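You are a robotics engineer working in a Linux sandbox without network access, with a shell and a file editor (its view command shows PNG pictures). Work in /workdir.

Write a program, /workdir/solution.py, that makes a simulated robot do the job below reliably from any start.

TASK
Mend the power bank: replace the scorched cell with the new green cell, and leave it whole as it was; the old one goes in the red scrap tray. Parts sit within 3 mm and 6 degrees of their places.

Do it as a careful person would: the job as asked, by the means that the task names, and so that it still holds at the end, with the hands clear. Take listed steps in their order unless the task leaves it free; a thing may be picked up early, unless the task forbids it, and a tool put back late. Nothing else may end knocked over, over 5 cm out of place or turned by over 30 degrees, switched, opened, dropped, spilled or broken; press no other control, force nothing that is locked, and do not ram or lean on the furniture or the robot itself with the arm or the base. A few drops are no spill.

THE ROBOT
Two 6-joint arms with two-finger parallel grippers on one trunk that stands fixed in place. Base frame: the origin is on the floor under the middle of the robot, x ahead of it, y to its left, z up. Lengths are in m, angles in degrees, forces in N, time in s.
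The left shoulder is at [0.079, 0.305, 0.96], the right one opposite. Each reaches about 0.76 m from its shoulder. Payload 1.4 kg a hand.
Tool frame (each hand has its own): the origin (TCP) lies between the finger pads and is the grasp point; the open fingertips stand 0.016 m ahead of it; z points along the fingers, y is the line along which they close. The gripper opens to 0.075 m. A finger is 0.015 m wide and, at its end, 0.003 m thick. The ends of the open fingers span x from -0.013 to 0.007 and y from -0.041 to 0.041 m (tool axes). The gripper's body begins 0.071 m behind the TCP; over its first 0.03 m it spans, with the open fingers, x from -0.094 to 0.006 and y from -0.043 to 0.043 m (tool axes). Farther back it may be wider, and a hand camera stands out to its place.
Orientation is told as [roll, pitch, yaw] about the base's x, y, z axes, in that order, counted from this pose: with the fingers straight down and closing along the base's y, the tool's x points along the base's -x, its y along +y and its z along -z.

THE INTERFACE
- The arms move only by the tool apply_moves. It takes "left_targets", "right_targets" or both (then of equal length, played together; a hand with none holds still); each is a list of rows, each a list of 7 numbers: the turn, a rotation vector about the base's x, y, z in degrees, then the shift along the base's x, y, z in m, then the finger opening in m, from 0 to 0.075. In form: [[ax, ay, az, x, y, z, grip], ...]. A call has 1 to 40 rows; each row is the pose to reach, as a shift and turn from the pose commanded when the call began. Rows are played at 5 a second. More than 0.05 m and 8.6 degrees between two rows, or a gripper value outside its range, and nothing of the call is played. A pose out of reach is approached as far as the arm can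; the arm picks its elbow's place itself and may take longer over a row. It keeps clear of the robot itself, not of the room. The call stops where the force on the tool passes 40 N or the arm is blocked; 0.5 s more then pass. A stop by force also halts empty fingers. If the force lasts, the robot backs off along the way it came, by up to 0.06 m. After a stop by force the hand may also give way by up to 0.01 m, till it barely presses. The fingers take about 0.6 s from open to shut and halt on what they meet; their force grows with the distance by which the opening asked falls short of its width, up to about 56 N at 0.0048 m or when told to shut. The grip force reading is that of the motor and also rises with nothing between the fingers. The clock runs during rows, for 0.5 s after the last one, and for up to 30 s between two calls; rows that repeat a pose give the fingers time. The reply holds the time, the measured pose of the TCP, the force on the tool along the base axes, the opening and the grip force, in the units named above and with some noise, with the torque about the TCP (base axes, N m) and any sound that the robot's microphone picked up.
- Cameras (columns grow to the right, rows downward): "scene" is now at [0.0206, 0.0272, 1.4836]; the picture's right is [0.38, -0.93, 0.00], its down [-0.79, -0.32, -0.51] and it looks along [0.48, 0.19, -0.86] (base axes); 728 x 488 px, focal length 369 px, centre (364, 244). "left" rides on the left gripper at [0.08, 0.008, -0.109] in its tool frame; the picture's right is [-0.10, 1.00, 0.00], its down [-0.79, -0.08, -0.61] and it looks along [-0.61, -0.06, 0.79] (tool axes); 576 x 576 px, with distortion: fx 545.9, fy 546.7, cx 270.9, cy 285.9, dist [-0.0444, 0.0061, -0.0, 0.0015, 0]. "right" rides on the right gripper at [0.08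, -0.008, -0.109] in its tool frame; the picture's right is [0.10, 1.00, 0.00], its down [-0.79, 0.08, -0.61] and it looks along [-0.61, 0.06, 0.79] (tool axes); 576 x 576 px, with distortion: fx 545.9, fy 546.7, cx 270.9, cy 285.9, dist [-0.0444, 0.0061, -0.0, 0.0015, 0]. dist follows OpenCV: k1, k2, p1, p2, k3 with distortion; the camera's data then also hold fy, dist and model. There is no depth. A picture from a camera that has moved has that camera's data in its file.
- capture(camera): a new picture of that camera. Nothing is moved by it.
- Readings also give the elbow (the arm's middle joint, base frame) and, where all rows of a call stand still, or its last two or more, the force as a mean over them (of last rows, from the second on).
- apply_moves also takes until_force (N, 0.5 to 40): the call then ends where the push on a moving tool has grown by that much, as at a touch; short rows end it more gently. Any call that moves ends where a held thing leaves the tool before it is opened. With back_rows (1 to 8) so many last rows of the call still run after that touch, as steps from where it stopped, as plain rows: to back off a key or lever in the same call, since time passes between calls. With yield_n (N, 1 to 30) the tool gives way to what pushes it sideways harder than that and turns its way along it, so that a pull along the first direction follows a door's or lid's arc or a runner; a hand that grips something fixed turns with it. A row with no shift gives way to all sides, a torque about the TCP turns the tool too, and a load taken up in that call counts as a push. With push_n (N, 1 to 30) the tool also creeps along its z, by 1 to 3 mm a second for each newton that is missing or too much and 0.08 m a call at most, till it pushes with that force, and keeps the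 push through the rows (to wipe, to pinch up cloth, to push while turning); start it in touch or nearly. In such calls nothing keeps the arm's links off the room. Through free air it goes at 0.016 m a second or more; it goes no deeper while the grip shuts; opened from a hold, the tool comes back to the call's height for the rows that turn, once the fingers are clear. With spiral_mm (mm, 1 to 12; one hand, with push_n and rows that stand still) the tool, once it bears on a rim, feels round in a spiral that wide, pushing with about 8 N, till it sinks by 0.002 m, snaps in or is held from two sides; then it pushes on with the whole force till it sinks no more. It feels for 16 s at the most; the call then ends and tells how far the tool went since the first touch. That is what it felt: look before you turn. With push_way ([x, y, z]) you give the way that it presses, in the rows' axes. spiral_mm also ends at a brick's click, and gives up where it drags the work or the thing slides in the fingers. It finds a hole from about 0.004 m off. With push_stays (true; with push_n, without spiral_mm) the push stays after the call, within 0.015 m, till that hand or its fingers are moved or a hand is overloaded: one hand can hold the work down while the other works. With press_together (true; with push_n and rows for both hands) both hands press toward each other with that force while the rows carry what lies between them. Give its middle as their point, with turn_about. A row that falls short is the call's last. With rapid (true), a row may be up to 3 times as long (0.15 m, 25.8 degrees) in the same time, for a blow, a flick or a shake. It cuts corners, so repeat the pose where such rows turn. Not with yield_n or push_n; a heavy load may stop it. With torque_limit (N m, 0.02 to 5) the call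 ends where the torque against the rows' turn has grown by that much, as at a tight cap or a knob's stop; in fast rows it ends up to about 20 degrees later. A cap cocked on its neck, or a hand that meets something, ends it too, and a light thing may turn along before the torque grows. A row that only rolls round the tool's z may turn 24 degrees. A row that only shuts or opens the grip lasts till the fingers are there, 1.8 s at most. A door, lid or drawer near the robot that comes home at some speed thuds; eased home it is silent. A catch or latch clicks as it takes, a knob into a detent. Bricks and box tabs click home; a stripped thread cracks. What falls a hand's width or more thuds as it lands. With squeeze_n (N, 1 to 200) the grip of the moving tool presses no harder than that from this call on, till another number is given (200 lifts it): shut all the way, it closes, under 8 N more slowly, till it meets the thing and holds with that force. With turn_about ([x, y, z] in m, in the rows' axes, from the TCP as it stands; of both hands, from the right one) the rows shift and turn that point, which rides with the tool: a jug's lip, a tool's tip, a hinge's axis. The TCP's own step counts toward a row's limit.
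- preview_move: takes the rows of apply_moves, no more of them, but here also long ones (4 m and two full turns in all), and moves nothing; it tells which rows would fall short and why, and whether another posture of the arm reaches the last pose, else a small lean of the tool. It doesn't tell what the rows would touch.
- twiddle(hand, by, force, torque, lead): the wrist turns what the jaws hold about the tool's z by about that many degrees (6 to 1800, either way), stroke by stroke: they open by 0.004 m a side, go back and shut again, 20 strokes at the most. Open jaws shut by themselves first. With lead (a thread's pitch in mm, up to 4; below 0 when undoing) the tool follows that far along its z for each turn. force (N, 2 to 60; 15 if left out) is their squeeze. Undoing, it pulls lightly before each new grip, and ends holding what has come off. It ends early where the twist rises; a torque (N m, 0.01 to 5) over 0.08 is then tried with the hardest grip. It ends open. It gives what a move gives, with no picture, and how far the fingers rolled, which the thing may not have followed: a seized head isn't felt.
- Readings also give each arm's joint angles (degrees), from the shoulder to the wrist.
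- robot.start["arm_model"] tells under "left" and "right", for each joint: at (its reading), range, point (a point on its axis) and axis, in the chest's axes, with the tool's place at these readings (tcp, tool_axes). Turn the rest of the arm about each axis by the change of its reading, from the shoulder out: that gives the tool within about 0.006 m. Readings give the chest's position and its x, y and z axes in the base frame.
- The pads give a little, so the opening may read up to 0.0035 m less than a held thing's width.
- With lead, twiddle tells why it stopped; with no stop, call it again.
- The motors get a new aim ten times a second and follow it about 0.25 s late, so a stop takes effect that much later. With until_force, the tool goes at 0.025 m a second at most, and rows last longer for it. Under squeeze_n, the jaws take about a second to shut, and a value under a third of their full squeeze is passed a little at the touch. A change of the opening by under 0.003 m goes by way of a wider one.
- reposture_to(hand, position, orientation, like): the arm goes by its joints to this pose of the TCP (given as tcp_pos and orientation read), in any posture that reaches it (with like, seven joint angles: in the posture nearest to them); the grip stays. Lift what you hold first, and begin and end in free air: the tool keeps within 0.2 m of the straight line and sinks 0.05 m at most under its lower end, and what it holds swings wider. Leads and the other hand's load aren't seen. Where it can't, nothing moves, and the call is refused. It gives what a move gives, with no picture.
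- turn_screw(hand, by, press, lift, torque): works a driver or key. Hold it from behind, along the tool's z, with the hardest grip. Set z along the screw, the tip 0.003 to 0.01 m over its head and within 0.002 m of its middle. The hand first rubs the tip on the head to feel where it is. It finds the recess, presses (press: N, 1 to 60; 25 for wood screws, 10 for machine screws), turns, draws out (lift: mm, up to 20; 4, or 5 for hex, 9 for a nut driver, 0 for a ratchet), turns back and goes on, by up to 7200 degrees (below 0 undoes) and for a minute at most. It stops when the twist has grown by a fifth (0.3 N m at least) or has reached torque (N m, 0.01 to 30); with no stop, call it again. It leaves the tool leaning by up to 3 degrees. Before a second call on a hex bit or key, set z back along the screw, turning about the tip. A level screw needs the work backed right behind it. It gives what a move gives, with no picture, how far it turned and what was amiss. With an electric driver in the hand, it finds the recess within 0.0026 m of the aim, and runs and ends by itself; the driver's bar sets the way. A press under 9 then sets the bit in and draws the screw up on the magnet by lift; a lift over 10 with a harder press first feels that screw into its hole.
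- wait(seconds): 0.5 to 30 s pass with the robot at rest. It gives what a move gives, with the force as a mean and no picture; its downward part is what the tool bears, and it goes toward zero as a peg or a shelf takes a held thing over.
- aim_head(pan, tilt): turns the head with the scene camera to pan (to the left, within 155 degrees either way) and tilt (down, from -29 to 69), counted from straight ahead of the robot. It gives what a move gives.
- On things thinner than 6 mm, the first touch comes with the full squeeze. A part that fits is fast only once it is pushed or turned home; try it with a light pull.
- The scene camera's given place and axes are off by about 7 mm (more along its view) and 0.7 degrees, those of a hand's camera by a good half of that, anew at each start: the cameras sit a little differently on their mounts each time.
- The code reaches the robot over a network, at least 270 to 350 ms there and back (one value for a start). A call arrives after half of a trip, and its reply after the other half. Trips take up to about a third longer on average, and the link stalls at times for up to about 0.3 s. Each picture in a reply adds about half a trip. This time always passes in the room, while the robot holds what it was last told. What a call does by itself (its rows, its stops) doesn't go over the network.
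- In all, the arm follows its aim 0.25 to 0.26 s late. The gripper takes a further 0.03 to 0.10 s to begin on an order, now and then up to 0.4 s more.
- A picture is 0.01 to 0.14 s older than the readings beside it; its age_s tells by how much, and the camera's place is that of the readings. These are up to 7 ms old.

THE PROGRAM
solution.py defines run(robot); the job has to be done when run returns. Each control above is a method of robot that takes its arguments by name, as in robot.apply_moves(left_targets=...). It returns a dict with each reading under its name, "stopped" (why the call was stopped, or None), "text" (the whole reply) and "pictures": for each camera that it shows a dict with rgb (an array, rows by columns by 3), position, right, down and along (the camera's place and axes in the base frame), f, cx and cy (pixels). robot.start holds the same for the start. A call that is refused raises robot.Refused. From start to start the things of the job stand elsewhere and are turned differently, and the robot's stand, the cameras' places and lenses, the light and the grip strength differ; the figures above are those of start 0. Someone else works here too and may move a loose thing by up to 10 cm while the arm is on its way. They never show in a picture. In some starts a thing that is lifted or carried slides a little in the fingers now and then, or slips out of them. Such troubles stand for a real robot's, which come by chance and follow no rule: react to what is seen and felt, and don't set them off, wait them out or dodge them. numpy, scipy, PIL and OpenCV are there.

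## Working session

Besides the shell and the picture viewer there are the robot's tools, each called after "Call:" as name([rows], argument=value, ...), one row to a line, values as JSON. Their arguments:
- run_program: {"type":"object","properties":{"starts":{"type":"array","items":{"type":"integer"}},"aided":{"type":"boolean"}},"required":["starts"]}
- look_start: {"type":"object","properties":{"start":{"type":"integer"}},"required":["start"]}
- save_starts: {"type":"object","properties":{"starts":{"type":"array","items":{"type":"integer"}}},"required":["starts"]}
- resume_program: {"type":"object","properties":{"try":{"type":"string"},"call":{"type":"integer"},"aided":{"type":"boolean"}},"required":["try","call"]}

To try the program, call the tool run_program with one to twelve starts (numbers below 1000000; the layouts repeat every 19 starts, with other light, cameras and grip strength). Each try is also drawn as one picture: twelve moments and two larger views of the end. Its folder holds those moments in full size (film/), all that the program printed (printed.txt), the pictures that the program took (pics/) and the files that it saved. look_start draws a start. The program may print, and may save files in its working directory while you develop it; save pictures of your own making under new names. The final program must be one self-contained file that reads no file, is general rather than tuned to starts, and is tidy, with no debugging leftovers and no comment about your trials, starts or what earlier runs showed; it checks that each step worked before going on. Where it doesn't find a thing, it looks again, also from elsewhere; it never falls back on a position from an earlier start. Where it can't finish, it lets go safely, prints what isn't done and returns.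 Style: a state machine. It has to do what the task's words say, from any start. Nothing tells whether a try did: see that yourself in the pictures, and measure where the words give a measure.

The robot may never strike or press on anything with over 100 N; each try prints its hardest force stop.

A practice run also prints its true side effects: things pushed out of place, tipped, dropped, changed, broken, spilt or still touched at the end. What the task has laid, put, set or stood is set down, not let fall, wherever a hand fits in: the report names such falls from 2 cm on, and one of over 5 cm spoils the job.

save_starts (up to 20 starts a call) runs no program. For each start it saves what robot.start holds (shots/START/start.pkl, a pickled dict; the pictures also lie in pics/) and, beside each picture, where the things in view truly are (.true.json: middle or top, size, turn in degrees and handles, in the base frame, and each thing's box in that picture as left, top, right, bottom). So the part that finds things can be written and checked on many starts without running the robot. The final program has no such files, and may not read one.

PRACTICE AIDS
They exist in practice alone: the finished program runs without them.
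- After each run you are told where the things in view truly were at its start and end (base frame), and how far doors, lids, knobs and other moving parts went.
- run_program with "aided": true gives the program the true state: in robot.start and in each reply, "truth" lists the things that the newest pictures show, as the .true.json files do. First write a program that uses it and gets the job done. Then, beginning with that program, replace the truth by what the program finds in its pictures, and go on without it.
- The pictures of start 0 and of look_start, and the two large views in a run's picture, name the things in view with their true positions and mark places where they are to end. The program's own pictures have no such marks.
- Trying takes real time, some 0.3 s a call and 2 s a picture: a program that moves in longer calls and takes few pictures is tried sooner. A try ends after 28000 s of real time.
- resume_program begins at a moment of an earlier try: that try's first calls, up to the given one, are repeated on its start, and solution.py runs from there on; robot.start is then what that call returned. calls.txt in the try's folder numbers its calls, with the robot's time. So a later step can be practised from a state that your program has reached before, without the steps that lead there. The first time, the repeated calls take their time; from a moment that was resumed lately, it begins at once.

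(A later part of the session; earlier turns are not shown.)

```bash
cd /workdir && cat src/40*.py src/50*.py
```

```text
# ---------------------------------------------------------------------------
# An arm: where its tool truly is, and how to get it somewhere
# ---------------------------------------------------------------------------

OPEN = 0.075
SQUEEZE = 35
FRICTION_LAG = np.array([0.11, 0.28, 0.14, 0.14, 0.2, 0.19]) * DEG
BACKLASH = np.array([0.135, 0, 0, 0, 0, 0]) * DEG
REVERSAL = 0.14 * DEG
UNMODELLED = spread(0.25, 0.9)


class Trouble(Exception):
    """A step did not go as it should."""


class Sight(NamedTuple):
    """Where a hand's camera was seen to be at some joint angles."""
    joints: np.ndarray
    faults: np.ndarray
    camera: np.ndarray
    noise: np.ndarray


class Arm:
    """Poses are in the frame in which the robot's base stands at `base`.

    The difference between read and true poses is learnt from sights of the
    vise, as a Gaussian process over the joint angles.
    """

    def __init__(self, robot, side):
        self.robot, self.side, self.base = robot, side, np.eye(4)
        start = robot.start
        model = start["arm_model"][side]
        chest = pose(Rotation.from_matrix(np.transpose(start["chest axes"])).as_matrix(), start["chest position"])
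        self.used = np.ptp(model["range"], axis=1) > 0
        self.zero = np.radians(model["at"])[self.used]
        self.limits = np.radians(model["range"])[self.used].T + np.array([[4], [-4]]) * DEG
        self.limits[0, 2] = 28 * DEG
        self.pivots = carry(chest, model["point"])[self.used]
        self.axes = unit(np.array(model["axis"])[self.used] @ chest[:3, :3].T)
        self.tool = chest @ pose(Rotation.from_matrix(np.transpose(model["tool_axes"])).as_matrix(), model["tcp"])
        self.sights, self.grip = [], OPEN
        self.load = self.hold = self.first_hold = None
        self.motors, self.drag, self.heard = self.zero, np.zeros(6), ""
        self.note(start)
        self.command = self.motors
        self.mount = self.given_mount = inv(self.pose) @ View(start["pictures"][side]).pose
        self.mount_errors = []

    def forward(self, joints):
        """The tool's pose by the arm's model, and its twist for each joint."""
        link, pivots, axes = self.base, [], []
        for pivot, axis, angle in zip(self.pivots, self.axes, joints - self.zero):
            pivots.append(carry(link, pivot))
            axes.append(link[:3, :3] @ axis)
            swing = turn(axis * angle)
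            swing[:3, 3] = pivot - swing[:3, :3] @ pivot
            link = link @ swing
        tool = link @ self.tool
        return tool, np.hstack([axes, np.cross(axes, tool[:3, 3] - pivots)]).T

    def solve(self, target, joints, limited=True):
        """Joint angles at which the model's tool is at the target, or None."""
        for _ in range(25):
            tool, twists = self.forward(joints)
            miss = difference(target, tool)
            if np.abs(miss).max() < 2e-5:
                return joints
            step = np.linalg.solve(twists.T @ twists + 1e-6 * np.eye(6), twists.T @ miss)
            joints = joints + step * min(1, 0.5 / np.abs(step).max())
            if limited:
                joints = np.clip(joints, *self.limits)
        return None

    def faults(self, joints):
        """Twists of the tool from joint offsets, sag, a misplaced base and a misplaced wrist, at likely sizes."""
        tool, twists = self.forward(joints)
        wrist = turn(-twists[:3, 5] * joints[5])[:3, :3] @ tool[:3, :3]
        return np.column_stack([twists * np.array([0.7, 0.9, 1.2, 2.5, 2.5, 2.5]) * DEG, twists * twists[5] * 2 * DEG,
                                np.r_[Z, np.cross(Z, tool[:3, 3])] * 2 * DEG,
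                                np.vstack([np.zeros((3, 6)), np.hstack([10 * np.eye(3), 1.5 * wrist])]) * MM])

    def kinship(self, joints, others):
        """Covariance between the error at these joint angles and the errors of the sights."""
        apart = (joints - [other.joints for other in others]) / np.radians([30, 30, 30, 30, 30, 60])
        near = np.exp(-0.5 * np.sum(apart ** 2, axis=1))
        return self.faults(joints) @ np.vstack([other.faults for other in others]).T + np.kron(near, UNMODELLED)

    def error(self, joints):
        """The likeliest change from the model's tool pose to the true one."""
        return self.kinship(joints, self.sights) @ self.weights if self.sights else np.zeros(6)

    def doubt(self, placed):
        """Covariance, in the frame of `placed`, of where it seems to be from the hand."""
        faults = self.faults(self.joints)
        covariance = faults @ faults.T + UNMODELLED + spread(0.1, 0.3)
        if self.sights:
            shared = self.kinship(self.joints, self.sights)
            covariance -= shared @ self.precision @ shared.T
        change = adjoint(inv(placed) @ shift(*self.pose[:3, 3]))
        return change @ covariance @ change.T

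    def learn(self, camera, covariance):
        """Add a measured pose of the hand's camera; older ones count for less and less."""
        self.sights = [sight._replace(noise=sight.noise + spread(0.02, 0.08)) for sight in self.sights]
        self.sights.append(Sight(self.joints, self.faults(self.joints), camera, covariance + spread(0.05, 0.15)))
        del self.sights[8:-50]
        self.precision = np.linalg.inv(np.vstack([self.kinship(sight.joints, self.sights) for sight in self.sights])
                                       + block_diag(*[sight.noise for sight in self.sights]))
        if self.mount_errors:
            self.mount = from_twist(np.median(self.mount_errors, axis=0)) @ self.given_mount
        self.weights = self.precision @ np.concatenate(
            [difference(sight.camera @ inv(self.mount), self.forward(sight.joints)[0]) for sight in self.sights])
        self.update_pose()

    def pose_at(self, joints):
        return nudged(self.forward(joints)[0], self.error(joints))

    def update_pose(self):
        self.pose = self.pose_at(self.joints)
        if self.load:
            self.load.pose = self.pose @ self.hold

    def correct_depth(self, rise):
        """Touch has shown the load to be that much higher: move it along the camera's line of sight."""
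        sight = self.hold[:3, 3] - self.mount[:3, 3]
        self.hold = self.first_hold = shift(*sight * rise / (self.pose[2, :3] @ sight)) @ self.hold
        self.update_pose()

    def joints_for(self, target, joints=np.radians([0, 20, 100, 45, 90, 0]), rounds=3):
        """Joint angles that truly put the tool at the target, or None if it is out of reach."""
        for _ in range(rounds):
            joints = self.solve(nudged(target, -self.error(joints)), joints)
            if joints is None:
                break
        return joints

    def note(self, reply):
        """Take in a reply's readings; the tool's pose and the joint angles refine each other."""
        side = self.side
        axes = Rotation.from_euler("xyz", reply[side + "_orientation"], degrees=True).as_matrix()
        read = self.base @ pose(axes, reply[side + "_tcp_pos"]) @ FINGERS_DOWN
        angles = np.radians(reply[side + "_joint angles"])[self.used]
        tool, twists = self.forward(angles)
        gain = twists.T @ np.linalg.inv(twists @ twists.T + spread(0.03, 0.05) / (0.03 * DEG) ** 2)
        motors = angles + gain @ difference(read, tool)
        self.drag = np.clip(self.drag + (motors - self.motors) / REVERSAL, -1, 1)
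        self.motors, self.joints = motors, motors - BACKLASH * self.drag
        self.gap = reply[side + "_finger_gap"]
        self.heard += "".join(line for line in reply["text"].splitlines() if "heard" in line)
        self.update_pose()

    def play(self, path, touching=False):
        """Go through joint angles, leading each joint by what friction will hold it back."""
        for first in range(0, len(path), 40):
            commands, drag, last = [], self.drag, self.joints
            for joints in path[first:first + 40]:
                drag, last = np.clip(drag + (joints - last) / REVERSAL, -1, 1), joints
                commands.append(joints + (BACKLASH + FRICTION_LAG) * drag)
            self.send(commands)
            if not touching:
                self.command = (self.command + self.motors + FRICTION_LAG * self.drag) / 2

    def send(self, commands, **options):
        origin, *tools = (inv(self.base) @ self.forward(joints)[0] for joints in (self.command, *commands))
        rows = [[*(difference(tool, origin) / (DEG, DEG, DEG, 1, 1, 1)).tolist(), float(self.grip)] for tool in tools]
        reply = self.robot.apply_moves(**{self.side + "_targets": rows}, **options)
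        self.note(reply)
        self.command = self.motors if reply["stopped"] else commands[-1]
        trace("move", self, reply, len(rows))
        if reply["stopped"]:
            raise Trouble(f"the {self.side} arm was {reply['stopped']}")

    def follow(self, tools, touching=False):
        path = [self.joints]
        for tool in tools:
            path.append(self.joints_for(tool, path[-1]))
            if path[-1] is None:
                raise Trouble(f"the way is out of the {self.side} arm's reach")
        self.play(path[1:] + path[-1:], touching)

    def sweep(self, corners, step):
        """Joint angles on the way that turns all joints evenly from each of the postures to the next."""
        path = []
        for start, end in zip(corners, corners[1:]):
            speeds = [(self.forward(joints)[1] @ (end - start)).reshape(2, 3) for joints in np.linspace(start, end, 3)]
            count = int((np.linalg.norm(speeds, axis=2) / (6 * DEG, step)).max()) + 2
            path += list(np.linspace(start, end, count))
        return path

    def glide(self, target, step=0.015, touching=False):
        """Go straight to the target, that far in each row."""
        way = difference(target, self.pose)
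        count = int(max(np.linalg.norm(way[3:]) / step, np.linalg.norm(way[:3]) / (5 * DEG))) + 1
        self.follow([nudged(self.pose, way * share) for share in np.arange(1, count + 1) / count], touching)

    def settle(self, target, within, step=0.015):
        """Glide to the target and correct until the tool is about that near it."""
        for count in range(6):
            self.glide(target, step)
            miss = np.linalg.norm(difference(target, self.pose) * (0.05, 0.05, 0.05, 1, 1, 1))
            if miss < within + count * 0.1 * MM:
                return
            if miss > 4 * MM and count >= 2:
                raise Trouble(f"something holds the {self.side} arm back")

        """Work the fingers with the joints slack, so that the jolt doesn't move them on."""
        self.grip = opening
        self.send([self.motors] * 5, squeeze_n=SQUEEZE)
# ---------------------------------------------------------------------------
# The bench: where everything is, as the cameras tell it
# ---------------------------------------------------------------------------

TABLE_HEIGHT = 0.73
GOOD_MATCH = 0.5
GRID_STEP, GRID_HALF = 4 * MM, 125
GRID = np.dstack([*np.mgrid[-GRID_HALF:GRID_HALF, -GRID_HALF:GRID_HALF], np.zeros((2 * GRID_HALF,) * 2)]) * GRID_STEP
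FLAT_RESTS = ((0, 0), (180, 0), (90, 0), (-90, 0))


def grid_index(points):
    index = np.clip(np.round(points[..., :2] / GRID_STEP).astype(int) + GRID_HALF, 0, 2 * GRID_HALF - 1)
    return index[..., 0], index[..., 1]


def depth_within(mask):
    """For each square of the grid, how far it is from the nearest one outside the mask."""
    return cv2.distanceTransform(np.uint8(mask), cv2.DIST_L2, 5) * GRID_STEP


def cheapest(costs, count, apart):
    """(cost, point) of the cheapest squares of the grid that are that far apart."""
    costs, found = costs.copy(), []
    while len(found) < count and costs.min() < np.inf:
        best = np.unravel_index(costs.argmin(), costs.shape)
        found.append((costs[best], GRID[best]))
        costs[np.linalg.norm(GRID - GRID[best], axis=2) < apart] = np.inf
    return found


def level_spread(placed, degrees, millimetres):
    """Covariance, in its own frame, of a thing that may have turned and shifted that much on the table."""
    change = adjoint(pose(placed[:3, :3].T))
    return change @ spread((0.3, 0.3, degrees), (millimetres, millimetres, 0.5)) @ change.T


class Look(NamedTuple):
    """A picture, its camera's pose, the robot's parts in it, and the doubt about a pose seen in it."""
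    view: View
    camera: np.ndarray
    own: list
    doubt: object


class Bench:
    """All poses are in the vise's frame, whose y points away from the robot."""

    def __init__(self, robot):
        self.robot = robot
        self.arms = [Arm(robot, side) for side in ("left", "right")]
        self.vise, self.rack = Thing("vise", VISE, BLUE), Thing("rack", RACK, BLACK)
        self.vise.pose = self.rack.pose = np.eye(4)
        self.plate, self.tray = Thing("plate of the arms", ARM_PLATE, BLACK), Thing("scrap tray", TRAY, RED)
        self.cover = cover()
        self.board = strip("charging board", BOARD, GREEN, 94.7, snaps=True)
        self.bridge = strip("contact bridge", BRIDGE, ORANGE, 85.7, snaps=False)
        self.cells = [cell("cell", GREEN, socket) for socket in SOCKETS]
        self.old, self.new = cell("scorched cell", BLACK, 0), cell("new cell", GREEN, 0)
        self.old.pose, self.new.pose, self.new.seated = None, None, False
        self.bare, self.heights = np.ones(GRID.shape[:2], bool), np.zeros(GRID.shape[:2])

    def things(self, *but):
        """The things whose places are known."""
        every = [self.vise, self.rack, self.plate, self.tray, self.cover, self.board, self.bridge,
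                 self.old, self.new, *self.cells]
        return [thing for thing in every if thing.pose is not None and thing not in but]

    def around(self, look, *but):
        return look.own + [(thing.shape, inv(look.camera) @ thing.pose) for thing in self.things(*but)]

    def picture(self, camera):
        return View(self.robot.capture(camera=camera)["pictures"][camera])

    def find_bank(self, view):
        """Set up the vise's frame from a picture of the head's that shows the closed bank."""
        camera = shift(z=-TABLE_HEIGHT) @ view.pose
        whole = Thing("power bank", VISE + moved(COVER, self.cover.seat), BLUE)
        for overlap, placed in spot(view, camera, whole, [])[:3]:
            if placed[:2, 1] @ placed[:2, 3] < 0:
                placed = placed @ turn(Z * np.pi)
            found = fit(view, whole.shape, inv(camera) @ placed, spread((0.1, 0.1, 8), (6, 6, 1)))
            trace("note", "bank", overlap, found.match)
            if overlap > 0.55 and found.match > 0.6:
                self.plate.pose = inv(view.pose @ found.pose)
                for arm in self.arms:
                    arm.base = self.plate.pose
                    arm.update_pose()
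                return True
        return False

    def fit_vise(self, look):
        """Fit the vise together with what is snapped fast to it."""
        fast = (self.vise, self.rack, *(part for part in (self.board, self.cover) if part.seated))
        return fit(look.view, joined(fast), inv(look.camera), 2 * look.doubt(np.eye(4)), self.around(look, *fast))

    def look_from_head(self, point=(0, -0.04, 0)):
        way = carry(inv(self.plate.pose), point) - self.robot.start["pictures"]["scene"]["position"] * Z
        self.robot.aim_head(pan=float(np.arctan2(way[1], way[0]) / DEG),
                            tilt=float(min(np.arcsin(-unit(way)[2]) / DEG + 2, 68)))
        view = self.picture("scene")
        look = Look(view, self.plate.pose @ view.pose, [], lambda placed: spread((0.4, 0.4, 1), 4))
        found = self.fit_vise(look)
        trace("note", "head vise", found.match, found.support)
        if found.match > GOOD_MATCH:
            look = Look(view, inv(found.pose), [], lambda placed: spread(0.3, 1))
        return look

    def look_from_hand(self, arm, load_shows=True):
        """Take a picture, and learn from it how the camera sits on the hand and where the hand is."""
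        view, fingers = self.picture(arm.side), hand_shape(arm.side, round(arm.gap / MM * 2) / 2)
        if not arm.load and len(arm.mount_errors) < 9:
            found = fit(view, fingers, inv(arm.given_mount), spread(0.4, 3))
            trace("note", "mount", found.match, tw(inv(arm.given_mount @ found.pose)))
            if found.match > GOOD_MATCH:
                arm.mount_errors.append(to_twist(inv(arm.given_mount @ found.pose)))
        look = Look(view, arm.pose @ arm.mount, [(fingers, inv(arm.mount))], arm.doubt)
        if arm.load and load_shows:
            self.measure_hold(look, arm)
        found = self.fit_vise(look)
        trace("vise", self, arm, look, found)
        if found.match > GOOD_MATCH and found.support > 25:
            covariance = np.linalg.inv(found.information + np.linalg.inv(spread(10, 50)))
            change = adjoint(shift(*-arm.pose[:3, 3]))
            arm.learn(inv(found.pose @ from_twist(covariance @ found.gradient)), 3 * change @ covariance @ change.T)
        return look._replace(camera=arm.pose @ arm.mount)

    def measure_hold(self, look, arm):
        """Find how the load sits between the fingers, where it may have slid and turned."""
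        part, others = arm.load, self.around(look, arm.load)
        change = adjoint(inv(arm.first_hold) @ shift(z=10 * MM))
        near, wide = (fit(look.view, part.shape, inv(arm.mount) @ arm.first_hold, change @ play @ change.T, others)
                      for play in (spread(0.8, 0.7), spread((1.5, 8, 1.5), (4, 0.7, 4))))
        trace("hold", self, arm, look, near, wide)
        outlines = [look.view.pixels(carry(found.pose, part.shape.corners)) for found in (near, wide)]
        slid = max(np.ptp(bound(outlines, axis=1), axis=0).max() for bound in (np.min, np.max)) > 5
        if slid and wide.match > max(near.match + 0.08, 0.4):
            arm.hold = arm.first_hold = arm.mount @ wide.pose
        elif near.match > 0.35:
            arm.hold = arm.mount @ near.pose
        arm.update_pose()

    def hue_share(self, look, thing, placed, hue):
        """How much of what shows of the thing's coloured body, at a pose in the camera's frame, has the hue."""
        rows, columns = np.nonzero(thing.shape.silhouette(look.view, placed, thing.hue))
        every = len(rows) // 1500 + 1
        rows, columns = rows[::every], columns[::every]
        rays = np.column_stack([(np.column_stack([columns, rows]) - look.view.centre) / look.view.focal,
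                                np.ones(len(rows))])
        depth, solid = thing.shape.cast(placed, rays)
        shown = (depth < 9) & (thing.shape.paints[solid] == thing.hue)
        for shape, where in self.around(look, thing):
            shown &= shape.cast(where, rays)[0] > depth
        return look.view.like[rows[shown], columns[shown], hue].sum() / (shown.sum() + 5)

    def measure(self, look, thing, guess, covariance):
        """Fit the thing near the guess; if it is there, take that as its pose."""
        found = fit(look.view, thing.shape, inv(look.camera) @ guess, covariance + look.doubt(guess),
                    self.around(look, thing))
        there = found.match > GOOD_MATCH and (thing.hue == BLACK or self.hue_share(look, thing, found.pose, thing.hue) > 0.1)
        trace("measure", self, thing, look, guess, found, there)
        if there:
            thing.pose = look.camera @ found.pose
        return there

    def discover(self, look, thing):
        """Look for the thing anywhere on the table."""
        off_table = depth_within(~self.bare)
        places = [placed for _, placed in spot(look.view, look.camera, thing, self.around(look, thing))
                  if off_table[grid_index(carry(placed, thing.skin))].min() < 0.03]
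        for placed in places[:3]:
            if placed[:3, 0] @ thing.last_pose[:3, 0] < 0:
                placed = placed @ turn(Z * np.pi)
            if self.measure(look, thing, placed, level_spread(placed, 8, 4)):
                return True
        return False

    def notice_moves(self, look):
        """Follow loose things that are no longer seen where they were, but somewhere else."""
        for thing in self.things(self.vise, self.rack, self.plate, self.old, *(arm.load for arm in self.arms)):
            before = thing.last_pose = thing.pose
            moved_away = (before[2, 3] < 0.01 and not self.measure(look, thing, before, level_spread(before, 2, 3))
                          and self.discover(look, thing) and 0.015 < np.linalg.norm((thing.pose - before)[:3, 3]) < 0.13)
            trace("note", "MOVED " + thing.name) if moved_away else None
            if not moved_away:
                thing.pose = before

    def lookouts(self, thing):
        """Points to look at for a lost thing: first those near its last place and hidden from the head."""
        costs = np.linalg.norm((GRID - thing.last_pose[:3, 3])[..., :2], axis=2) + 0.15 * self.bare
        costs[(self.clearance(GRID + 0.02 * Z) < 0.015) | (depth_within(~self.bare) > 0.08)] = np.inf
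        return [point + 0.02 * Z for _, point in cheapest(costs, 14, 0.09)]

    def map_table(self, look):
        """Find the bare table top: what is smooth, of one tint and joined to the ground round the vise."""
        smooth = cv2.GaussianBlur(look.view.rgb, (0, 0), 1.2)
        rough = np.sqrt(np.sum(np.square(np.gradient(np.log(smooth + 15), axis=(0, 1))), axis=(0, 3)))
        pixels = look.view.pixels(carry(inv(look.camera), GRID))
        ring = (np.abs(np.linalg.norm(GRID / (0.12, 0.08, 1), axis=2) - 1) < 0.05) & look.view.shows(pixels)
        columns, rows = pixels[ring].astype(int).T
        tint = chroma(smooth)
        even = (rough < 0.05) & (np.linalg.norm(tint - np.median(tint[rows, columns], axis=0), axis=2) < 0.06)
        _, labels = cv2.connectedComponents(cv2.morphologyEx(np.uint8(even), cv2.MORPH_OPEN, np.ones((5, 5))),
                                            connectivity=4)
        bare = np.isin(labels, labels[rows, columns]) & (labels > 0)
        self.bare = (sample(np.float32(bare), pixels) > 0.5) & look.view.shows(pixels)

    def map_heights(self, look):
        """Take whatever is neither bare nor a known thing to be in the way: low near the robot, tall beyond the vise."""
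        known = np.max([shape.silhouette(look.view, placed) for shape, placed in self.around(look)], axis=0)
        known = sample(cv2.dilate(known, np.ones((13, 13))), look.view.pixels(carry(inv(look.camera), GRID))) > 0
        depth = depth_within(~self.bare & ~known)
        tall = (GRID[..., 1] > 0.06) | (np.abs(GRID[..., 0]) > 0.42)
        self.heights = np.minimum(np.interp(depth, (0.006, 0.012, 0.12), (0, 0.04, 0.27)), np.where(tall, 1, 0.05))

    def find_scorched(self, look):
        """The socket's cell that alone is not green is the scorched one."""
        shares = [self.hue_share(look, one, inv(look.camera) @ one.pose, GREEN) for one in self.cells]
        worst, second = np.argsort(shares)[:2]
        trace("note", "green shares", np.array(shares))
        if shares[worst] > 0.5 * shares[second] or shares[second] < 0.2:
            return False
        self.old.pose = self.old.seat = self.new.seat = self.cells.pop(worst).seat
        return True

    def clearance(self, points, *but):
        """How far each point is from everything but the table."""
        heights = self.heights[grid_index(points)]
        return np.min([thing.distance(points) for thing in self.things(*but)]
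                      + [np.where(heights > 0, points[..., 2] - heights, 1)], axis=0)


@functools.lru_cache(maxsize=None)
def joined(things):
    return Shape(*[solid for thing in things for solid in moved(thing.solids, getattr(thing, "seat", thing.pose))])
```

```bash
cd /workdir && cat src/55*.py src/60*.py
```

```text
# ---------------------------------------------------------------------------
# Choosing grasps, places and ways
# ---------------------------------------------------------------------------

MARGIN = 18 * MM
BACK_OFF = unit(np.array([0.3, 0, -1]))


class Plan(NamedTuple):
    """Which arm takes the part with which grasp, from which pose and to which."""
    cost: float
    arm: Arm
    grasp: Grasp
    source: np.ndarray
    goal: np.ndarray = None


def backed(tool, distance):
    """The tool drawn back so that what was between the fingers stays in its camera's view."""
    return tool @ shift(*BACK_OFF * distance)


class Planner:
    def __init__(self, bench):
        self.bench = bench

    def room(self, tool, opening, *but):
        points, needs = hand_skin(round(opening / MM))
        points = carry(tool, points)
        table = np.where((needs > 0) | (points[:, 2] < -3 * MM), points[:, 2], 1)
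        return (np.minimum(self.bench.clearance(points, *but), table) - needs).min()

    def strain(self, arm, tools, opening, *but):
        """A cost for getting near things and joint limits at the tool poses; infinite if one can't be taken."""
        postures, room = [], 1
        for tool in tools:
            room = min(room, self.room(tool, opening, *but)) if tool[2, 2] < 0.1 else -1
            postures.append(arm.joints_for(tool, *postures[-1:], rounds=1) if room > 0 else None)
            if postures[-1] is None:
                return np.inf
        slack = np.abs(np.array(postures)[:, None] - arm.limits).min() / (12 * DEG)
        return 12 * max(1 - room / MARGIN, 0) ** 2 + 5 * max(1 - slack, 0) ** 2

    def effort(self, arm, part, grasp, placed):
        """The strain of taking the part up from that pose, or of putting it down there."""
        tool = placed @ inv(grasp.hold)
        return self.strain(arm, [tool, shift(z=part.rise(placed) + 0.025) @ tool, backed(tool, 0.05)], grasp.opening, part)

    def parking_places(self, part, turns, count):
        """(cost, pose) of places on the bare table for each of the turns, with room around them for the hand."""
        bench, tall = self.bench, part.tall
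        wanted = {bench.new: 0.09 if tall else 0.06, bench.tray: 0.06 if tall else 0.035}
        crowding = np.max([1 - depth_within(bench.bare) / 0.04] + [
            1 - thing.distance(GRID + 0.01 * Z) / wanted.get(thing, 0.07 if tall else 0.035)
            for thing in bench.things(part)], axis=0)
        places = []
        for rest in map(part.grounded, turns):
            footprint = np.zeros((41, 41), np.uint8)
            corners = carry(rest, part.shape.corners)[:, 1::-1] / GRID_STEP + 20
            worst = cv2.dilate(crowding, cv2.fillConvexPoly(footprint, cv2.convexHull(np.int32(corners.round())), 1))
            costs = np.where(worst > 0.7, np.inf, 10 * np.maximum(worst, 0) ** 2 + 8 * np.linalg.norm(GRID, axis=2))
            places += [(cost, shift(*point) @ rest) for cost, point in cheapest(costs, count, 0.12 / np.sqrt(count))]
        return places

    def tray_places(self):
        tray = self.bench.tray.pose
        return [(40 * abs(x) + 80 * abs(y), tray @ shift(x, y, TRAY_FLOOR) @ turn(Z * heading * DEG))
                for x in (0, -0.025, 0.025) for y in (0, -0.018, 0.018) for heading in range(0, 360, 20)]

    def picks(self, part):
        """The ways to take the part up from where it is."""
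        return [Plan(grasp.cost + 3 * (not arm.sights) + self.effort(arm, part, grasp, placed), arm, grasp, placed)
                for arm, grasp, placed in itertools.product(self.bench.arms, part.grasps, part.twins(part.pose))]

    def plan(self, part, picks, places):
        """The cheapest way from one of the picks to one of the (cost, pose) places, or None."""
        best, least = None, np.inf
        for pick in sorted(picks, key=lambda pick: pick.cost):
            for place_cost, goal in sorted(places, key=lambda place: place[0]):
                if pick.cost + place_cost >= least:
                    break
                cost = pick.cost + place_cost + 0.7 * np.linalg.norm(difference(goal, pick.source)[:3])
                if cost < least and (pick.grasp.seats or not part.rise(goal)):
                    cost += self.effort(pick.arm, part, pick.grasp, goal)
                    if cost < least:
                        best, least = pick._replace(cost=cost, goal=goal), cost
        trace("plan", part, best)
        return best

    def vantage(self, arm, point, distance, heading):
        """(cost, tool pose) from which the open hand's camera sees the point, about along the heading."""
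        best = np.inf, None
        for swing, pitch in itertools.product(sorted(range(-160, 181, 20), key=abs), (15, 25, 5, 35, -10, 45, -25)):
            cost = abs(swing) / 15 + abs(pitch - 15) / 8
            if cost < best[0]:
                tool = backed(shift(*point) @ pointing(heading + swing, pitch), distance)
                sight = self.bench.clearance(np.linspace(point, (tool @ arm.mount)[:3, 3], 30))
                cost += 15 * np.any(sight[np.argmax(sight > 5 * MM):] < 0) + self.strain(arm, [tool], OPEN)
                best = min(best, (cost, tool), key=lambda entry: entry[0])
        return best

    def travel(self, arm, goal):
        """Go to the joint angles by the lowest way that keeps the hand and its load clear of everything."""
        def room_at(joints):
            tool = arm.pose_at(joints)
            room = self.room(tool, arm.gap if arm.load else max(arm.gap, arm.grip), arm.load)
            if not arm.load:
                return room
            points = carry(tool @ arm.hold, arm.load.skin)
            return min(room, self.bench.clearance(points, arm.load).min(), points[:, 2].min())

        def raised(joints, level):
            tool = arm.forward(joints)[0]
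            higher = arm.solve(shift(z=max(level - tool[2, 3], 0)) @ tool, joints, limited=False)
            return joints if higher is None else np.clip(higher, *arm.limits)

        if goal is None:
            raise Trouble(f"a place is out of the {arm.side} arm's reach")
        lowest, best = min(arm.forward(joints)[0][2, 3] for joints in (arm.joints, goal)), (np.inf,)
        for rise in (0, 0.02, 0.04, 0.06, 0.09, 0.12, 0.16, 0.2, 0.26):
            if rise < best[0]:
                corners = [arm.joints, raised(arm.joints, lowest + rise), raised(goal, lowest + rise), goal]
                rooms = np.array([room_at(joints) for joints in arm.sweep(corners, 0.012)])
                cost = rise + np.sum(np.maximum(1 - rooms / MARGIN, 0) ** 3)
                best = min(best, (cost, corners, rooms), key=lambda entry: entry[0])
        _, corners, rooms = best
        trace("note", "travel", arm.side, best[0], rooms[[0, rooms.argmin(), -1]] / MM)
        if rooms.min() < min(rooms[0], rooms[-1], 0) - 2 * MM:
            raise Trouble(f"there is no clear way for the {arm.side} arm")
        arm.play(arm.sweep(corners, 0.016 if arm.load else 0.025) + [goal])

    def go(self, arm, tool):
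        self.travel(arm, arm.joints_for(tool))

    def withdraw(self, arm):
        """Fold the arm up and turn it outward, clear of the bench and of the head's view."""
        toward = inv(arm.base)[:3, 3] - arm.pivots[0]
        heading = np.arctan2(toward[1], toward[0]) + (50 if arm.side == "left" else -50) * DEG
        rest = np.r_[heading * arm.axes[0, 2], np.radians([-8, 104, 76, 90, 0])]
        if np.abs(arm.joints - rest).max() > 3 * DEG:
            self.travel(arm, rest)
# ---------------------------------------------------------------------------
# The job as a state machine: each state is a method that returns the next
# ---------------------------------------------------------------------------

ON_TABLE, IN_TRAY, IN_BANK = "on the table", "in the scrap tray", "in the power bank"
TROUBLES_PER_STEP = 7
PROBES = np.array([(0, 0), (0, 0), (1.2, 0), (-1.2, 0), (0, 1.2), (0, -1.2), (2.4, 0), (-2.4, 0)]) * MM


class Job:
    def __init__(self, robot):
        self.robot = robot
        self.bench = bench = Bench(robot)
        self.planner = Planner(bench)
        self.steps = [(bench.cover, ON_TABLE), (bench.board, ON_TABLE), (bench.bridge, ON_TABLE), (bench.old, IN_TRAY),
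                      (bench.new, IN_BANK), (bench.bridge, IN_BANK), (bench.board, IN_BANK), (bench.cover, IN_BANK)]
        self.part = self.place = self.plan = self.arm = None
        self.troubles = self.probes = 0

    def run(self):
        state = self.find_bank
        while state:
            trace("state", self, state)
            try:
                state = state()
            except (Trouble, self.robot.Refused) as trouble:
                print(f"{state.__name__}: {trouble}")
                trace("note", "TROUBLE", trouble)
                self.troubles += 1
                state = self.recover if self.troubles < TROUBLES_PER_STEP else self.give_up

    # Finding things

    def find_bank(self):
        if self.bench.find_bank(View(self.robot.start["pictures"]["scene"])):
            return self.survey
        for pan in (0, 35, -35, 70, -70):
            self.robot.aim_head(pan=pan, tilt=55)
            if self.bench.find_bank(self.bench.picture("scene")):
                return self.survey
        print("The power bank is nowhere to be seen.")
        return self.report

    def overview(self):
        for arm in self.bench.arms:
            self.planner.withdraw(arm)
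        return self.bench.look_from_head()

    def survey(self):
        bench = self.bench
        self.arm = min(bench.arms, key=lambda arm: np.linalg.norm(carry(arm.base, arm.pivots[0])))
        look = self.overview()
        bench.map_table(look)
        for thing in (bench.tray, bench.new):
            bench.discover(look, thing)
        bench.map_heights(look)
        return self.next_step

    def missing(self):
        bench = self.bench
        return [thing for thing in (bench.tray, bench.new, self.part) if thing.pose is None]

    def next_step(self):
        if not self.steps:
            return self.finish
        self.part, self.place = self.steps[0]
        if not self.arm.sights:
            return self.calibrate
        if self.part.seated and self.part.pose is None:
            return self.find_scorched
        return self.search if self.missing() else self.choose

    def peer(self, point, distance, headings):
        """Look at a point with the open hand's camera; None if the arm can't get there."""
        _, tool = min((self.planner.vantage(self.arm, point, distance, heading) for heading in headings),
                      key=lambda vantage: vantage[0])
        if tool is None:
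            return None
        self.arm.grip = OPEN
        self.planner.go(self.arm, tool)
        return self.bench.look_from_hand(self.arm)

    def along_bank(self, swing):
        """The heading along the bank away from the arm's shoulder, turned that far toward the back."""
        return [swing if carry(self.arm.base, self.arm.pivots[0])[0] < 0 else 180 - swing]

    def calibrate(self):
        for swing, distance in ((0, 0.11), (30, 0.08), (-30, 0.08)):
            self.peer((0, 0, 0.1), distance, self.along_bank(swing))
        if not self.arm.sights:
            raise Trouble(f"the {self.arm.side} hand's camera does not see the vise")
        return self.next_step

    def find_scorched(self):
        for swing in (35, 0, 60, -30):
            look = self.peer((0, 0, 0.085), 0.075, self.along_bank(swing))
            if look and self.bench.find_scorched(look):
                return self.next_step
        raise Trouble("no one cell looks scorched")

    def search(self):
        """Look for a lost thing with the head, then from place to place with the hand's camera."""
        bench, thing, overview = self.bench, self.missing()[0], self.overview()
        points = bench.lookouts(thing)
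        if bench.discover(overview, thing):
            points.insert(0, carry(thing.pose, thing.middle))
            thing.lose()
        for point in points:
            look = self.peer(point, 0.1, self.along_bank(30))
            if look and bench.discover(look, thing):
                if bench.cover.seated:
                    bench.map_heights(overview)
                return self.next_step
        raise Trouble(f"the {thing.name} is nowhere to be seen")

    # Taking a part

    def places(self):
        part = self.part
        if self.place == IN_BANK:
            return [(0, part.seat @ turn(Z * spin)) for spin in ((0, np.pi) if part.round else (0,))]
        if self.place == IN_TRAY:
            return self.planner.tray_places()
        return self.planner.parking_places(part, [turn(Z * heading * DEG) for heading in range(-90, 91, 30)], 30)

    def choose(self):
        plan = self.planner.plan(self.part, self.planner.picks(self.part), self.places())
        if plan is None:
            if not self.part.seated:
                self.part.lose()
            raise Trouble(f"neither hand can put the {self.part.name} {self.place}")
        if plan.arm is not self.arm:
            self.planner.withdraw(self.arm)
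        self.plan, self.arm, self.part.pose = plan, plan.arm, plan.source
        return self.approach if self.arm.sights else self.calibrate

    def grasp_pose(self):
        return self.part.pose @ inv(self.plan.grasp.hold)

    def approach(self):
        """Come down to the part in stages, making sure at each that it is still where it was."""
        arm, part, bench = self.arm, self.part, self.bench
        arm.grip = self.plan.grasp.opening
        self.planner.go(arm, backed(self.grasp_pose(), 0.06))
        for distance in (0.015, 0):
            look = bench.look_from_hand(arm)
            if part.seated:
                if part is bench.bridge:
                    bench.measure(look, part, part.seat, spread(0.5, 0.5))
            elif not bench.measure(look, part, part.pose, level_spread(part.pose, 3, 5)):
                part.lose()
                arm.glide(backed(arm.pose, 0.05))
                bench.discover(bench.look_from_hand(arm), part)
                raise Trouble(f"the {part.name} is not where it was")
            arm.settle(backed(self.grasp_pose(), distance), 0.8 * MM + distance / 10, step=0.008)
        return self.grasp

    def grasp(self):
        arm, part, grasp = self.arm, self.part, self.plan.grasp
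        arm.set_grip(0)
        too_high = (arm.pose - self.grasp_pose())[2, 3]
        trace("note", "too high", too_high / MM)
        if abs(arm.gap - grasp.width) > 3.5 * MM or abs(too_high) > (6 * MM if part.tall else 2.3 * MM):
            raise Trouble(f"the fingers did not close well on the {part.name}")
        arm.load, arm.hold = part, inv(arm.pose) @ part.pose
        arm.hold[1, 3] = grasp.hold[1, 3]
        arm.first_hold = arm.hold
        return self.lift

    def holding(self):
        return self.arm.load and self.arm.gap > 0.6 * self.plan.grasp.width

    def check_load(self):
        if not self.holding():
            raise Trouble(f"the {self.part.name} slipped out of the fingers")

    def lift(self):
        arm, part = self.arm, self.part
        part.seated = False
        arm.glide(shift(z=part.rise(part.pose) + 0.018) @ arm.pose, step=3 * MM, touching=True)
        self.check_load()
        self.bench.look_from_hand(arm)
        return self.replan

    def replan(self):
        """Choose the goal anew, by how the part really sits in the hand and where things are now."""
        self.bench.notice_moves(self.bench.look_from_head())
        pick = Plan(0, self.arm, self.plan.grasp._replace(hold=self.arm.hold), self.part.pose)
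        self.plan = self.planner.plan(self.part, [pick], self.places()) or self.plan
        return self.line_up if self.place == IN_BANK else self.carry_over

    # Putting it down

    def over(self, height, aside=(0, 0)):
        """The tool's pose that holds the part that high over its goal."""
        return shift(*aside, height) @ self.plan.goal @ inv(self.arm.hold)

    def height(self):
        return (self.part.pose - self.plan.goal)[2, 3]

    def carry_over(self):
        arm, bench = self.arm, self.bench
        self.planner.go(arm, self.over(0.04 if self.place == IN_TRAY else 0.02))
        self.check_load()
        look = bench.look_from_hand(arm)
        if self.place == IN_TRAY:
            tray, before = bench.tray, bench.tray.pose
            if not bench.measure(look, tray, before, level_spread(before, 3, 5)):
                bench.discover(look, tray)
                raise Trouble("the scrap tray is not where it was")
            self.plan = self.plan._replace(goal=shift(*(tray.pose - before)[:3, 3]) @ self.plan.goal)
        return self.set_down

    def set_down(self):
        """Lower the part until it stays behind the command."""
        self.arm.settle(self.over(6 * MM), 1.5 * MM, step=6 * MM)
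        for height in np.arange(0, -15, -2.5) * MM:
            self.arm.glide(self.over(height), step=2 * MM, touching=True)
            self.check_load()
            trace("note", "down", height / MM, self.height() / MM)
            if self.height() > height + 2.5 * MM:
                return self.release
        raise Trouble(f"the {self.part.name} met nothing to rest on")

    def line_up(self):
        """See the part and the bank together from beside the bank, then bring the part above its seat."""
        arm, part = self.arm, self.part
        self.planner.go(arm, self.over(part.free + 0.012, (0, -0.03)))
        self.check_load()
        self.bench.look_from_hand(arm)
        arm.settle(self.over(part.free + 6 * MM), 1.2 * MM, step=8 * MM)
        self.bench.look_from_hand(arm)
        self.probes, arm.heard = 0, ""
        return self.aim

    def aim(self):
        """Bring the part just above its guides."""
        arm, part = self.arm, self.part
        if self.probes == len(PROBES):
            raise Trouble(f"the {part.name} does not go in")
        arm.settle(self.over(part.guided + 4 * MM, PROBES[self.probes]), 1.2 * MM, step=4 * MM)
        self.check_load()
        self.bench.look_from_hand(arm, load_shows=not part.round)
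        arm.settle(self.over(part.guided + 2.5 * MM, PROBES[self.probes]), 0.7 * MM)
        trace("note", "lined", tw(inv(self.plan.goal) @ part.pose))
        return self.insert

    def insert(self):
        """Lower the part down its guides; if it stands on them instead, aim a little differently."""
        arm, part, aside = self.arm, self.part, PROBES[self.probes]
        for height in np.linspace(part.guided - 4 * MM, 0, int(part.guided / 0.007) + 2):
            arm.glide(self.over(height, aside), step=1.5 * MM, touching=True)
            self.check_load()
            trace("note", "insert", height / MM, tw(inv(self.plan.goal) @ part.pose))
            if self.height() > max(height + 4 * MM, part.guided - 4.5 * MM) and "snap" not in arm.heard:
                self.probes += 1
                if part.round:
                    arm.correct_depth(part.guided - 0.5 * MM - self.height())
                return self.aim
            if self.height() > height + 4 * MM:
                self.rock(height)
        return self.press

    def rock(self, height):
        """Free a part that binds on its guides, by circling ever wider."""
        for radius in np.array([1.5, 3, 4.5]) * MM:
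            circle = [radius * np.array([np.cos(a), np.sin(a)]) for a in np.arange(13) * 30 * DEG]
            self.arm.follow([self.over(height - 1 * MM, aside) for aside in circle + [(0, 0)]], touching=True)
            trace("note", "rock", radius / MM, tw(inv(self.plan.goal) @ self.part.pose))
            if self.height() < height + 4 * MM:
                return
        raise Trouble(f"the {self.part.name} is stuck on its guides")

    def press(self):
        """Push the part home: until it snaps if it has a catch, else until it rests."""
        arm, part = self.arm, self.part
        for depth in np.arange(3, 25 if part.snaps else 4, 3) * MM:
            if "snap" in arm.heard:
                break
            arm.glide(self.over(-depth), step=3 * MM, touching=True)
            trace("note", "press", depth / MM, tw(inv(self.plan.goal) @ part.pose))
        return self.release

    def let_go(self):
        arm = self.arm
        arm.glide(arm.pose, touching=True)
        arm.load = None
        arm.set_grip(self.plan.grasp.opening)
        arm.glide(backed(arm.pose, 0.05), step=8 * MM)

    def release(self):
        self.let_go()
        return self.verify

    def verify(self):
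        """See that the part is where it should be, now that it is free of the fingers."""
        part = self.part
        seen = self.bench.measure(self.bench.look_from_hand(self.arm), part, part.pose, spread(2, 2))
        trace("note", "verify", seen, tw(inv(self.plan.goal) @ part.pose))
        if self.place == IN_BANK:
            if "snap" not in self.arm.heard if part.snaps else abs(self.height()) > 4 * MM:
                raise Trouble(f"the {part.name} is not seated")
            part.pose, part.seated = part.seat, True
        elif not seen and self.place == ON_TABLE:
            part.lose()
            raise Trouble(f"the {part.name} did not stay where it was put")
        self.steps.pop(0)
        self.troubles = 0
        return self.next_step

    # Ending

    def recover(self):
        arm = self.arm
        if self.holding():
            return self.lift if self.part.rise(self.part.pose) or self.part.pose[2, 3] < 0.03 else self.replan
        if arm.load:
            arm.load.lose()
            arm.load = None
        if arm.grip == 0:
            self.let_go()
        return self.next_step

    def give_up(self):
        return self.report

    def finish(self):
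        for arm in self.bench.arms:
            self.planner.withdraw(arm)
        return self.report

    def report(self):
        for part, place in self.steps:
            print(f"Not done: putting the {part.name} {place}.")
        if not self.steps:
            print("The power bank is mended.")


def run(robot):
    Job(robot).run()
```

```bash
cd /workdir && cat tracing.py e3.py exp.sh snap.py lg.sh tr.py dev.py
```

```text
# dev-only hooks, appended by build.py
import sys,time; sys.path.insert(0,'/workdir')
from rec import Rec
np.set_printoptions(precision=2,suppress=True,linewidth=220)
_T={'log':sys.stdout,'robot':None,'t0':time.process_time(),'draw':True,'dir':'.'}
_N={'cover':'blue cover','charging board':'charging board','contact bridge':'orange contact bridge','scorched cell':'scorched cell','new cell':'new green cell','scrap tray':'red scrap tray'}
def tw(T): t=to_twist(T); return np.r_[t[:3]/DEG,t[3:]/MM]
def _w(*a):
    print(f"{_T['robot'].n:4d}",*[round(float(x),2) if isinstance(x,(float,np.floating)) else x for x in a],file=_T['log'],flush=True)
def _true(name):
    r=_T['robot']; c=[t for t in r.start.get('truth') or [] if t['name']=='blue cover']
    t=[t for t in r.last.get('truth') or [] if t['name']==_N.get(name) and 'centre' in t]
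    if not c or not t: return ''
    c=c[0]; t=t[0]; B=shift(*c['centre'][:2],.73)@turn(Z*c['yaw']*DEG)
    return f"TRUE {carry(inv(B),t['centre'])/MM} yaw {t['yaw']-c['yaw']} tilt {t['tilt']}"
def _draw(look,shape,T,others,col):
    if not _T['draw']: return
    n=_T['robot'].n
    if _T.get('n')!=n: _T['n']=n; _T['im']=cv2.resize((255*(np.clip(look.view.rgb[:,:,::-1],0,255)/255)**.75).astype('uint8'),None,fx=1.5,fy=1.5,interpolation=cv2.INTER_CUBIC)
    im=_T['im']
    for p in shape.edges(look.view,T,others).pixels: cv2.circle(im,tuple(int(round(x*8)) for x in (p+.5)*1.5-.5),9,col,-1,cv2.LINE_AA,3)
    cv2.imwrite(f"{_T['dir']}/f{n:04d}.jpg",im[::-1,::-1] if im.shape[0]==im.shape[1] else im)
def trace(kind,*a):
    if _T['robot'] is None: return
    if kind=='note': _w('  ',*a)
    elif kind=='state': _w('==',a[1].__name__,a[0].part and a[0].part.name,a[0].place,'cpu',round(time.process_time()-_T['t0']))
    elif kind=='move':
        arm,r,n=a; s=arm.side
        _w('     mv',s[0],n,'t',r['clock'],(arm.pose[:3,3]/MM).round(1),'F',r[s+'_ft_force'],'gap',arm.gap/MM,r[s+'_grip_force'],r['stopped'] or '',*[l for l in r['text'].splitlines() if 'heard' in l])
    elif kind=='vise':
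        b,arm,look,f=a; d=difference(inv(f.pose)@inv(arm.mount),arm.pose)
        creep=tw(inv(arm.forward(arm.motors)[0])@arm.base@look.view.pose@inv(arm.given_mount))[3:]
        _w('   vise',f.match,round(f.support),'corr',np.r_[d[:3]/DEG,d[3:]/MM],'creep',creep,'q',(arm.joints/DEG).round())
        fast=(b.vise,b.rack,*(p for p in (b.board,b.cover) if p.seated)); _draw(look,joined(fast),f.pose,b.around(look,*fast),(0,0,255))
        _draw(look,*look.own[0],[],(255,255,0))
    elif kind=='hold':
        b,arm,look,n,w=a; p=arm.load; f=w if w.match>n.match+.1 else n
        _w('   hold',p.name,n.match,tw(arm.mount@n.pose@inv(arm.first_hold)),w.match,tw(arm.mount@w.pose@inv(arm.first_hold)),'mid',carry(look.camera@f.pose,p.middle)/MM,_true(p.name))
        _draw(look,p.shape,f.pose,b.around(look,p),(0,255,255))
    elif kind=='measure':
        b,t,look,g,f,there=a
        _w('   measure',t.name,there,f.match,round(f.support),tw(inv(g)@look.camera@f.pose),'mid',carry(look.camera@f.pose,t.middle)/MM,_true(t.name))
        _draw(look,t.shape,f.pose,b.around(look,t),(255,0,255) if there else (255,255,255))
    elif kind=='plan':
        p,best=a
        if best: _w('   plan',p.name,best.cost,best.arm.side,'tool z',(best.source@inv(best.grasp.hold))[:3,2],'at',inv(best.grasp.hold)[:3,3]/MM,'goal',tw(best.goal))
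        else: _w('   plan',p.name,'NONE')
def run(robot):
    robot=Rec(robot); _T['robot']=robot; _T['log']=open('log.txt','w')
    Job(robot).run()

class DropJob(Job):
    def line_up(self): 
        self.plan=self.plan._replace(goal=shift(0,-.06,.1)); return self.carry_over()
    def keep(self,look,cam):
        import pickle
        b=self.bench; a=self.arm
        self.data.append(dict(n=self.robot.n,name=self.part.name,cam=cam,camera=look.camera,mount=a.mount,gap=a.gap,doubt=look.doubt(np.eye(4)),bare=b.bare,heights=b.heights,last=self.part.last_pose,
            things={k:getattr(b,k).pose for k in('plate','tray','cover','board','bridge','old','new')},cells=[c.seat for c in b.cells],true=self.truth()))
        pickle.dump(self.data,open('drops.pkl','wb'))
    def truth(self):
        c=[t for t in self.robot.start['truth'] if t['name']=='blue cover'][0]; t=self.robot.truth[_N[self.part.name]]
        return carry(inv(shift(*c['centre'][:2],.73)@turn(Z*c['yaw']*DEG)),t['centre']),t['yaw']-c['yaw'],t['tilt']
    def carry_over(self):
        a,b,p,g=self.arm,self.bench,self.part,self.rng
        way=difference(self.over(.03),a.pose); s=g.uniform(.45,1); way*=s
        if way[5]<0: way[5]*=g.uniform(0,.8)
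        else: way[5]/=s
        way[:2]+=g.normal(0,7,2)*DEG
        try: self.planner.go(a,nudged(a.pose,way))
        except Trouble: way[:2]=0; self.planner.go(a,nudged(a.pose,way))
        at=carry(p.pose,p.middle); p.lose(); a.load=None; a.set_grip(.06)
        self.keep(self.overview(),'scene'); c,yaw,tilt=self.truth()
        _w('DROP',p.name,(at/MM).round(),'->',(c/MM).round(),yaw,tilt)
        for h in (self.along_bank(30),self.along_bank(-30 if g.random()<.5 else 120)):
            try: look=self.peer(np.r_[c[:2],.02],.1,h)
            except Trouble: continue
            if look: self.keep(look,a.side)
        c,yaw,tilt=self.truth(); _w('DROP   later',(c/MM).round(),yaw,tilt)
        if not(look and b.discover(look,p)) or np.linalg.norm(carry(p.pose,p.middle)-c)>.01: p.pose=shift(*c)@turn(Z*yaw*DEG)@turn(X*tilt*DEG)@shift(*-p.middle)
        self.steps.pop(0); return self.next_step
def run(robot):
    robot=Rec(robot); _T['robot']=robot; _T['log']=open('log.txt','w')
    j=DropJob(robot); j.data=[]; j.rng=np.random.default_rng(int(robot.start['pictures']['scene']['rgb'].sum())); j.steps=j.steps[:5]; j.report=lambda:None; j.run()
#!/bin/bash
# exp.sh FILE: build the dev solution with an experiment's run() appended
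cd /workdir && python build.py && cat $1 >> solution.py
# snap.py RUN CALL: replay a run with its own solution up to a call and store the program's state
import sys,pickle,io,contextlib,types
from rec import *
TH=('vise','rack','plate','tray','cover','board','bridge','old','new')
def take(p,n):
    m=types.ModuleType('sol'); sys.modules['sol']=m; G=m.__dict__
    exec(compile(open(p+'/solution.py').read(),'sol','exec'),G); r=Replay(p+'/rec.pkl'); r.log=r.log[:n+1]; G['trace']=lambda *a:None
    j=G['Job'](r)
    try:
        with contextlib.redirect_stdout(io.StringIO()): j.run()
    except End as e: print(e)
    b=j.bench
    return dict(start=r.start,bare=b.bare,heights=b.heights,table=getattr(b,'table',None),steps=len(j.steps),arm=j.arm.side,cells=[c.seat for c in b.cells],
      things={k:{a:getattr(getattr(b,k),a) for a in('pose','last_pose','seat','seated') if hasattr(getattr(b,k),a)} for k in TH},
      arms=[{**{k:v for k,v in vars(a).items() if k not in('robot','load','sights')},'sights':[tuple(s) for s in a.sights]} for a in b.arms])
def restore(G,robot,f):
    S=pickle.load(open(f,'rb')); robot.start=S['start']; j=G['Job'](robot); b=j.bench; b.bare,b.heights=S['bare'],S['heights']
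    if S['table'] is not None: b.table=S['table']
    for k,d in S['things'].items(): vars(getattr(b,k)).update(d)
    b.cells=[c for c in b.cells if any(np.allclose(c.seat,s) for s in S['cells'])]
    for a,d in zip(b.arms,S['arms']):
        vars(a).update(d); a.sights=[G['Sight'](*s) for s in a.sights]
        if a.side==S['arm']: j.arm=a
    j.steps=j.steps[-S['steps']:]; j.part,j.place=j.steps[0]
    return j
if __name__=='__main__': pickle.dump(take('runs/'+sys.argv[1],int(sys.argv[2])),open(f'runs/{sys.argv[1]}/snap{sys.argv[2]}.pkl','wb'))
#!/bin/bash
# lg.sh run from to [exclude-regex]
awk -v a=$2 -v b=$3 '$1>=a && $1<=b' runs/$1/log.txt | grep -Ev "${4:-travel|mount}" | sed 's/creep.*//; s/  */ /g; s/\[ /[/g' | cut -c1-210
# print how the truth of things changes through a run
import sys; from rec import *
L=load(f'runs/{sys.argv[1]}/rec.pkl'); last={}
for n,(name,kw,d) in enumerate(L):
    for t in d.get('truth') or []:
        if 'centre' in t and sys.argv[2] in t['name']:
            k=(tuple(t['centre']),t['yaw'],t['tilt'])
            if k!=last.get(t['name']): print(); print(t['name'],k,end=' ')
            print(n,end=' '); last[t['name']]=k
print()
import glob,pickle,json,sys
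for f in sorted(glob.glob('/workdir/src/*.py')): exec(compile(open(f).read(),f,'exec'))
exec(compile(open('/workdir/tracing.py').read(),'/workdir/tracing.py','exec')); TR=_T
from mont import mont
R0=np.diag([-1.,1.,-1.])
def toolpose(r,side): return pose(Rotation.from_euler('xyz',r[side+'_orientation'],degrees=True).as_matrix()@R0,r[side+'_tcp_pos'])
def draw(view,items,s=1.5,gamma=0.7,hide=(),rot=True):
    im=(255*(np.clip(view.rgb[:,:,::-1],0,255)/255)**gamma).astype('uint8'); im=cv2.resize(im,None,fx=s,fy=s,interpolation=cv2.INTER_CUBIC)
    cols=[(0,0,255),(0,255,255),(255,0,255),(255,255,0),(0,128,255),(255,255,255)]
    for k,(sh,T) in enumerate(items):
        e=sh.edges(view,T,[x for j,x in enumerate(items) if j!=k]+list(hide))
        for p in e.pixels: cv2.circle(im,tuple(int(round(x*8)) for x in (p+.5)*s-.5),7,cols[k%6],-1,cv2.LINE_AA,3)
    return im[::-1,::-1].copy() if rot and view.size[0]==view.size[1] else im
def tw(T): t=to_twist(T); return np.r_[t[:3]/DEG,t[3:]/MM]
```

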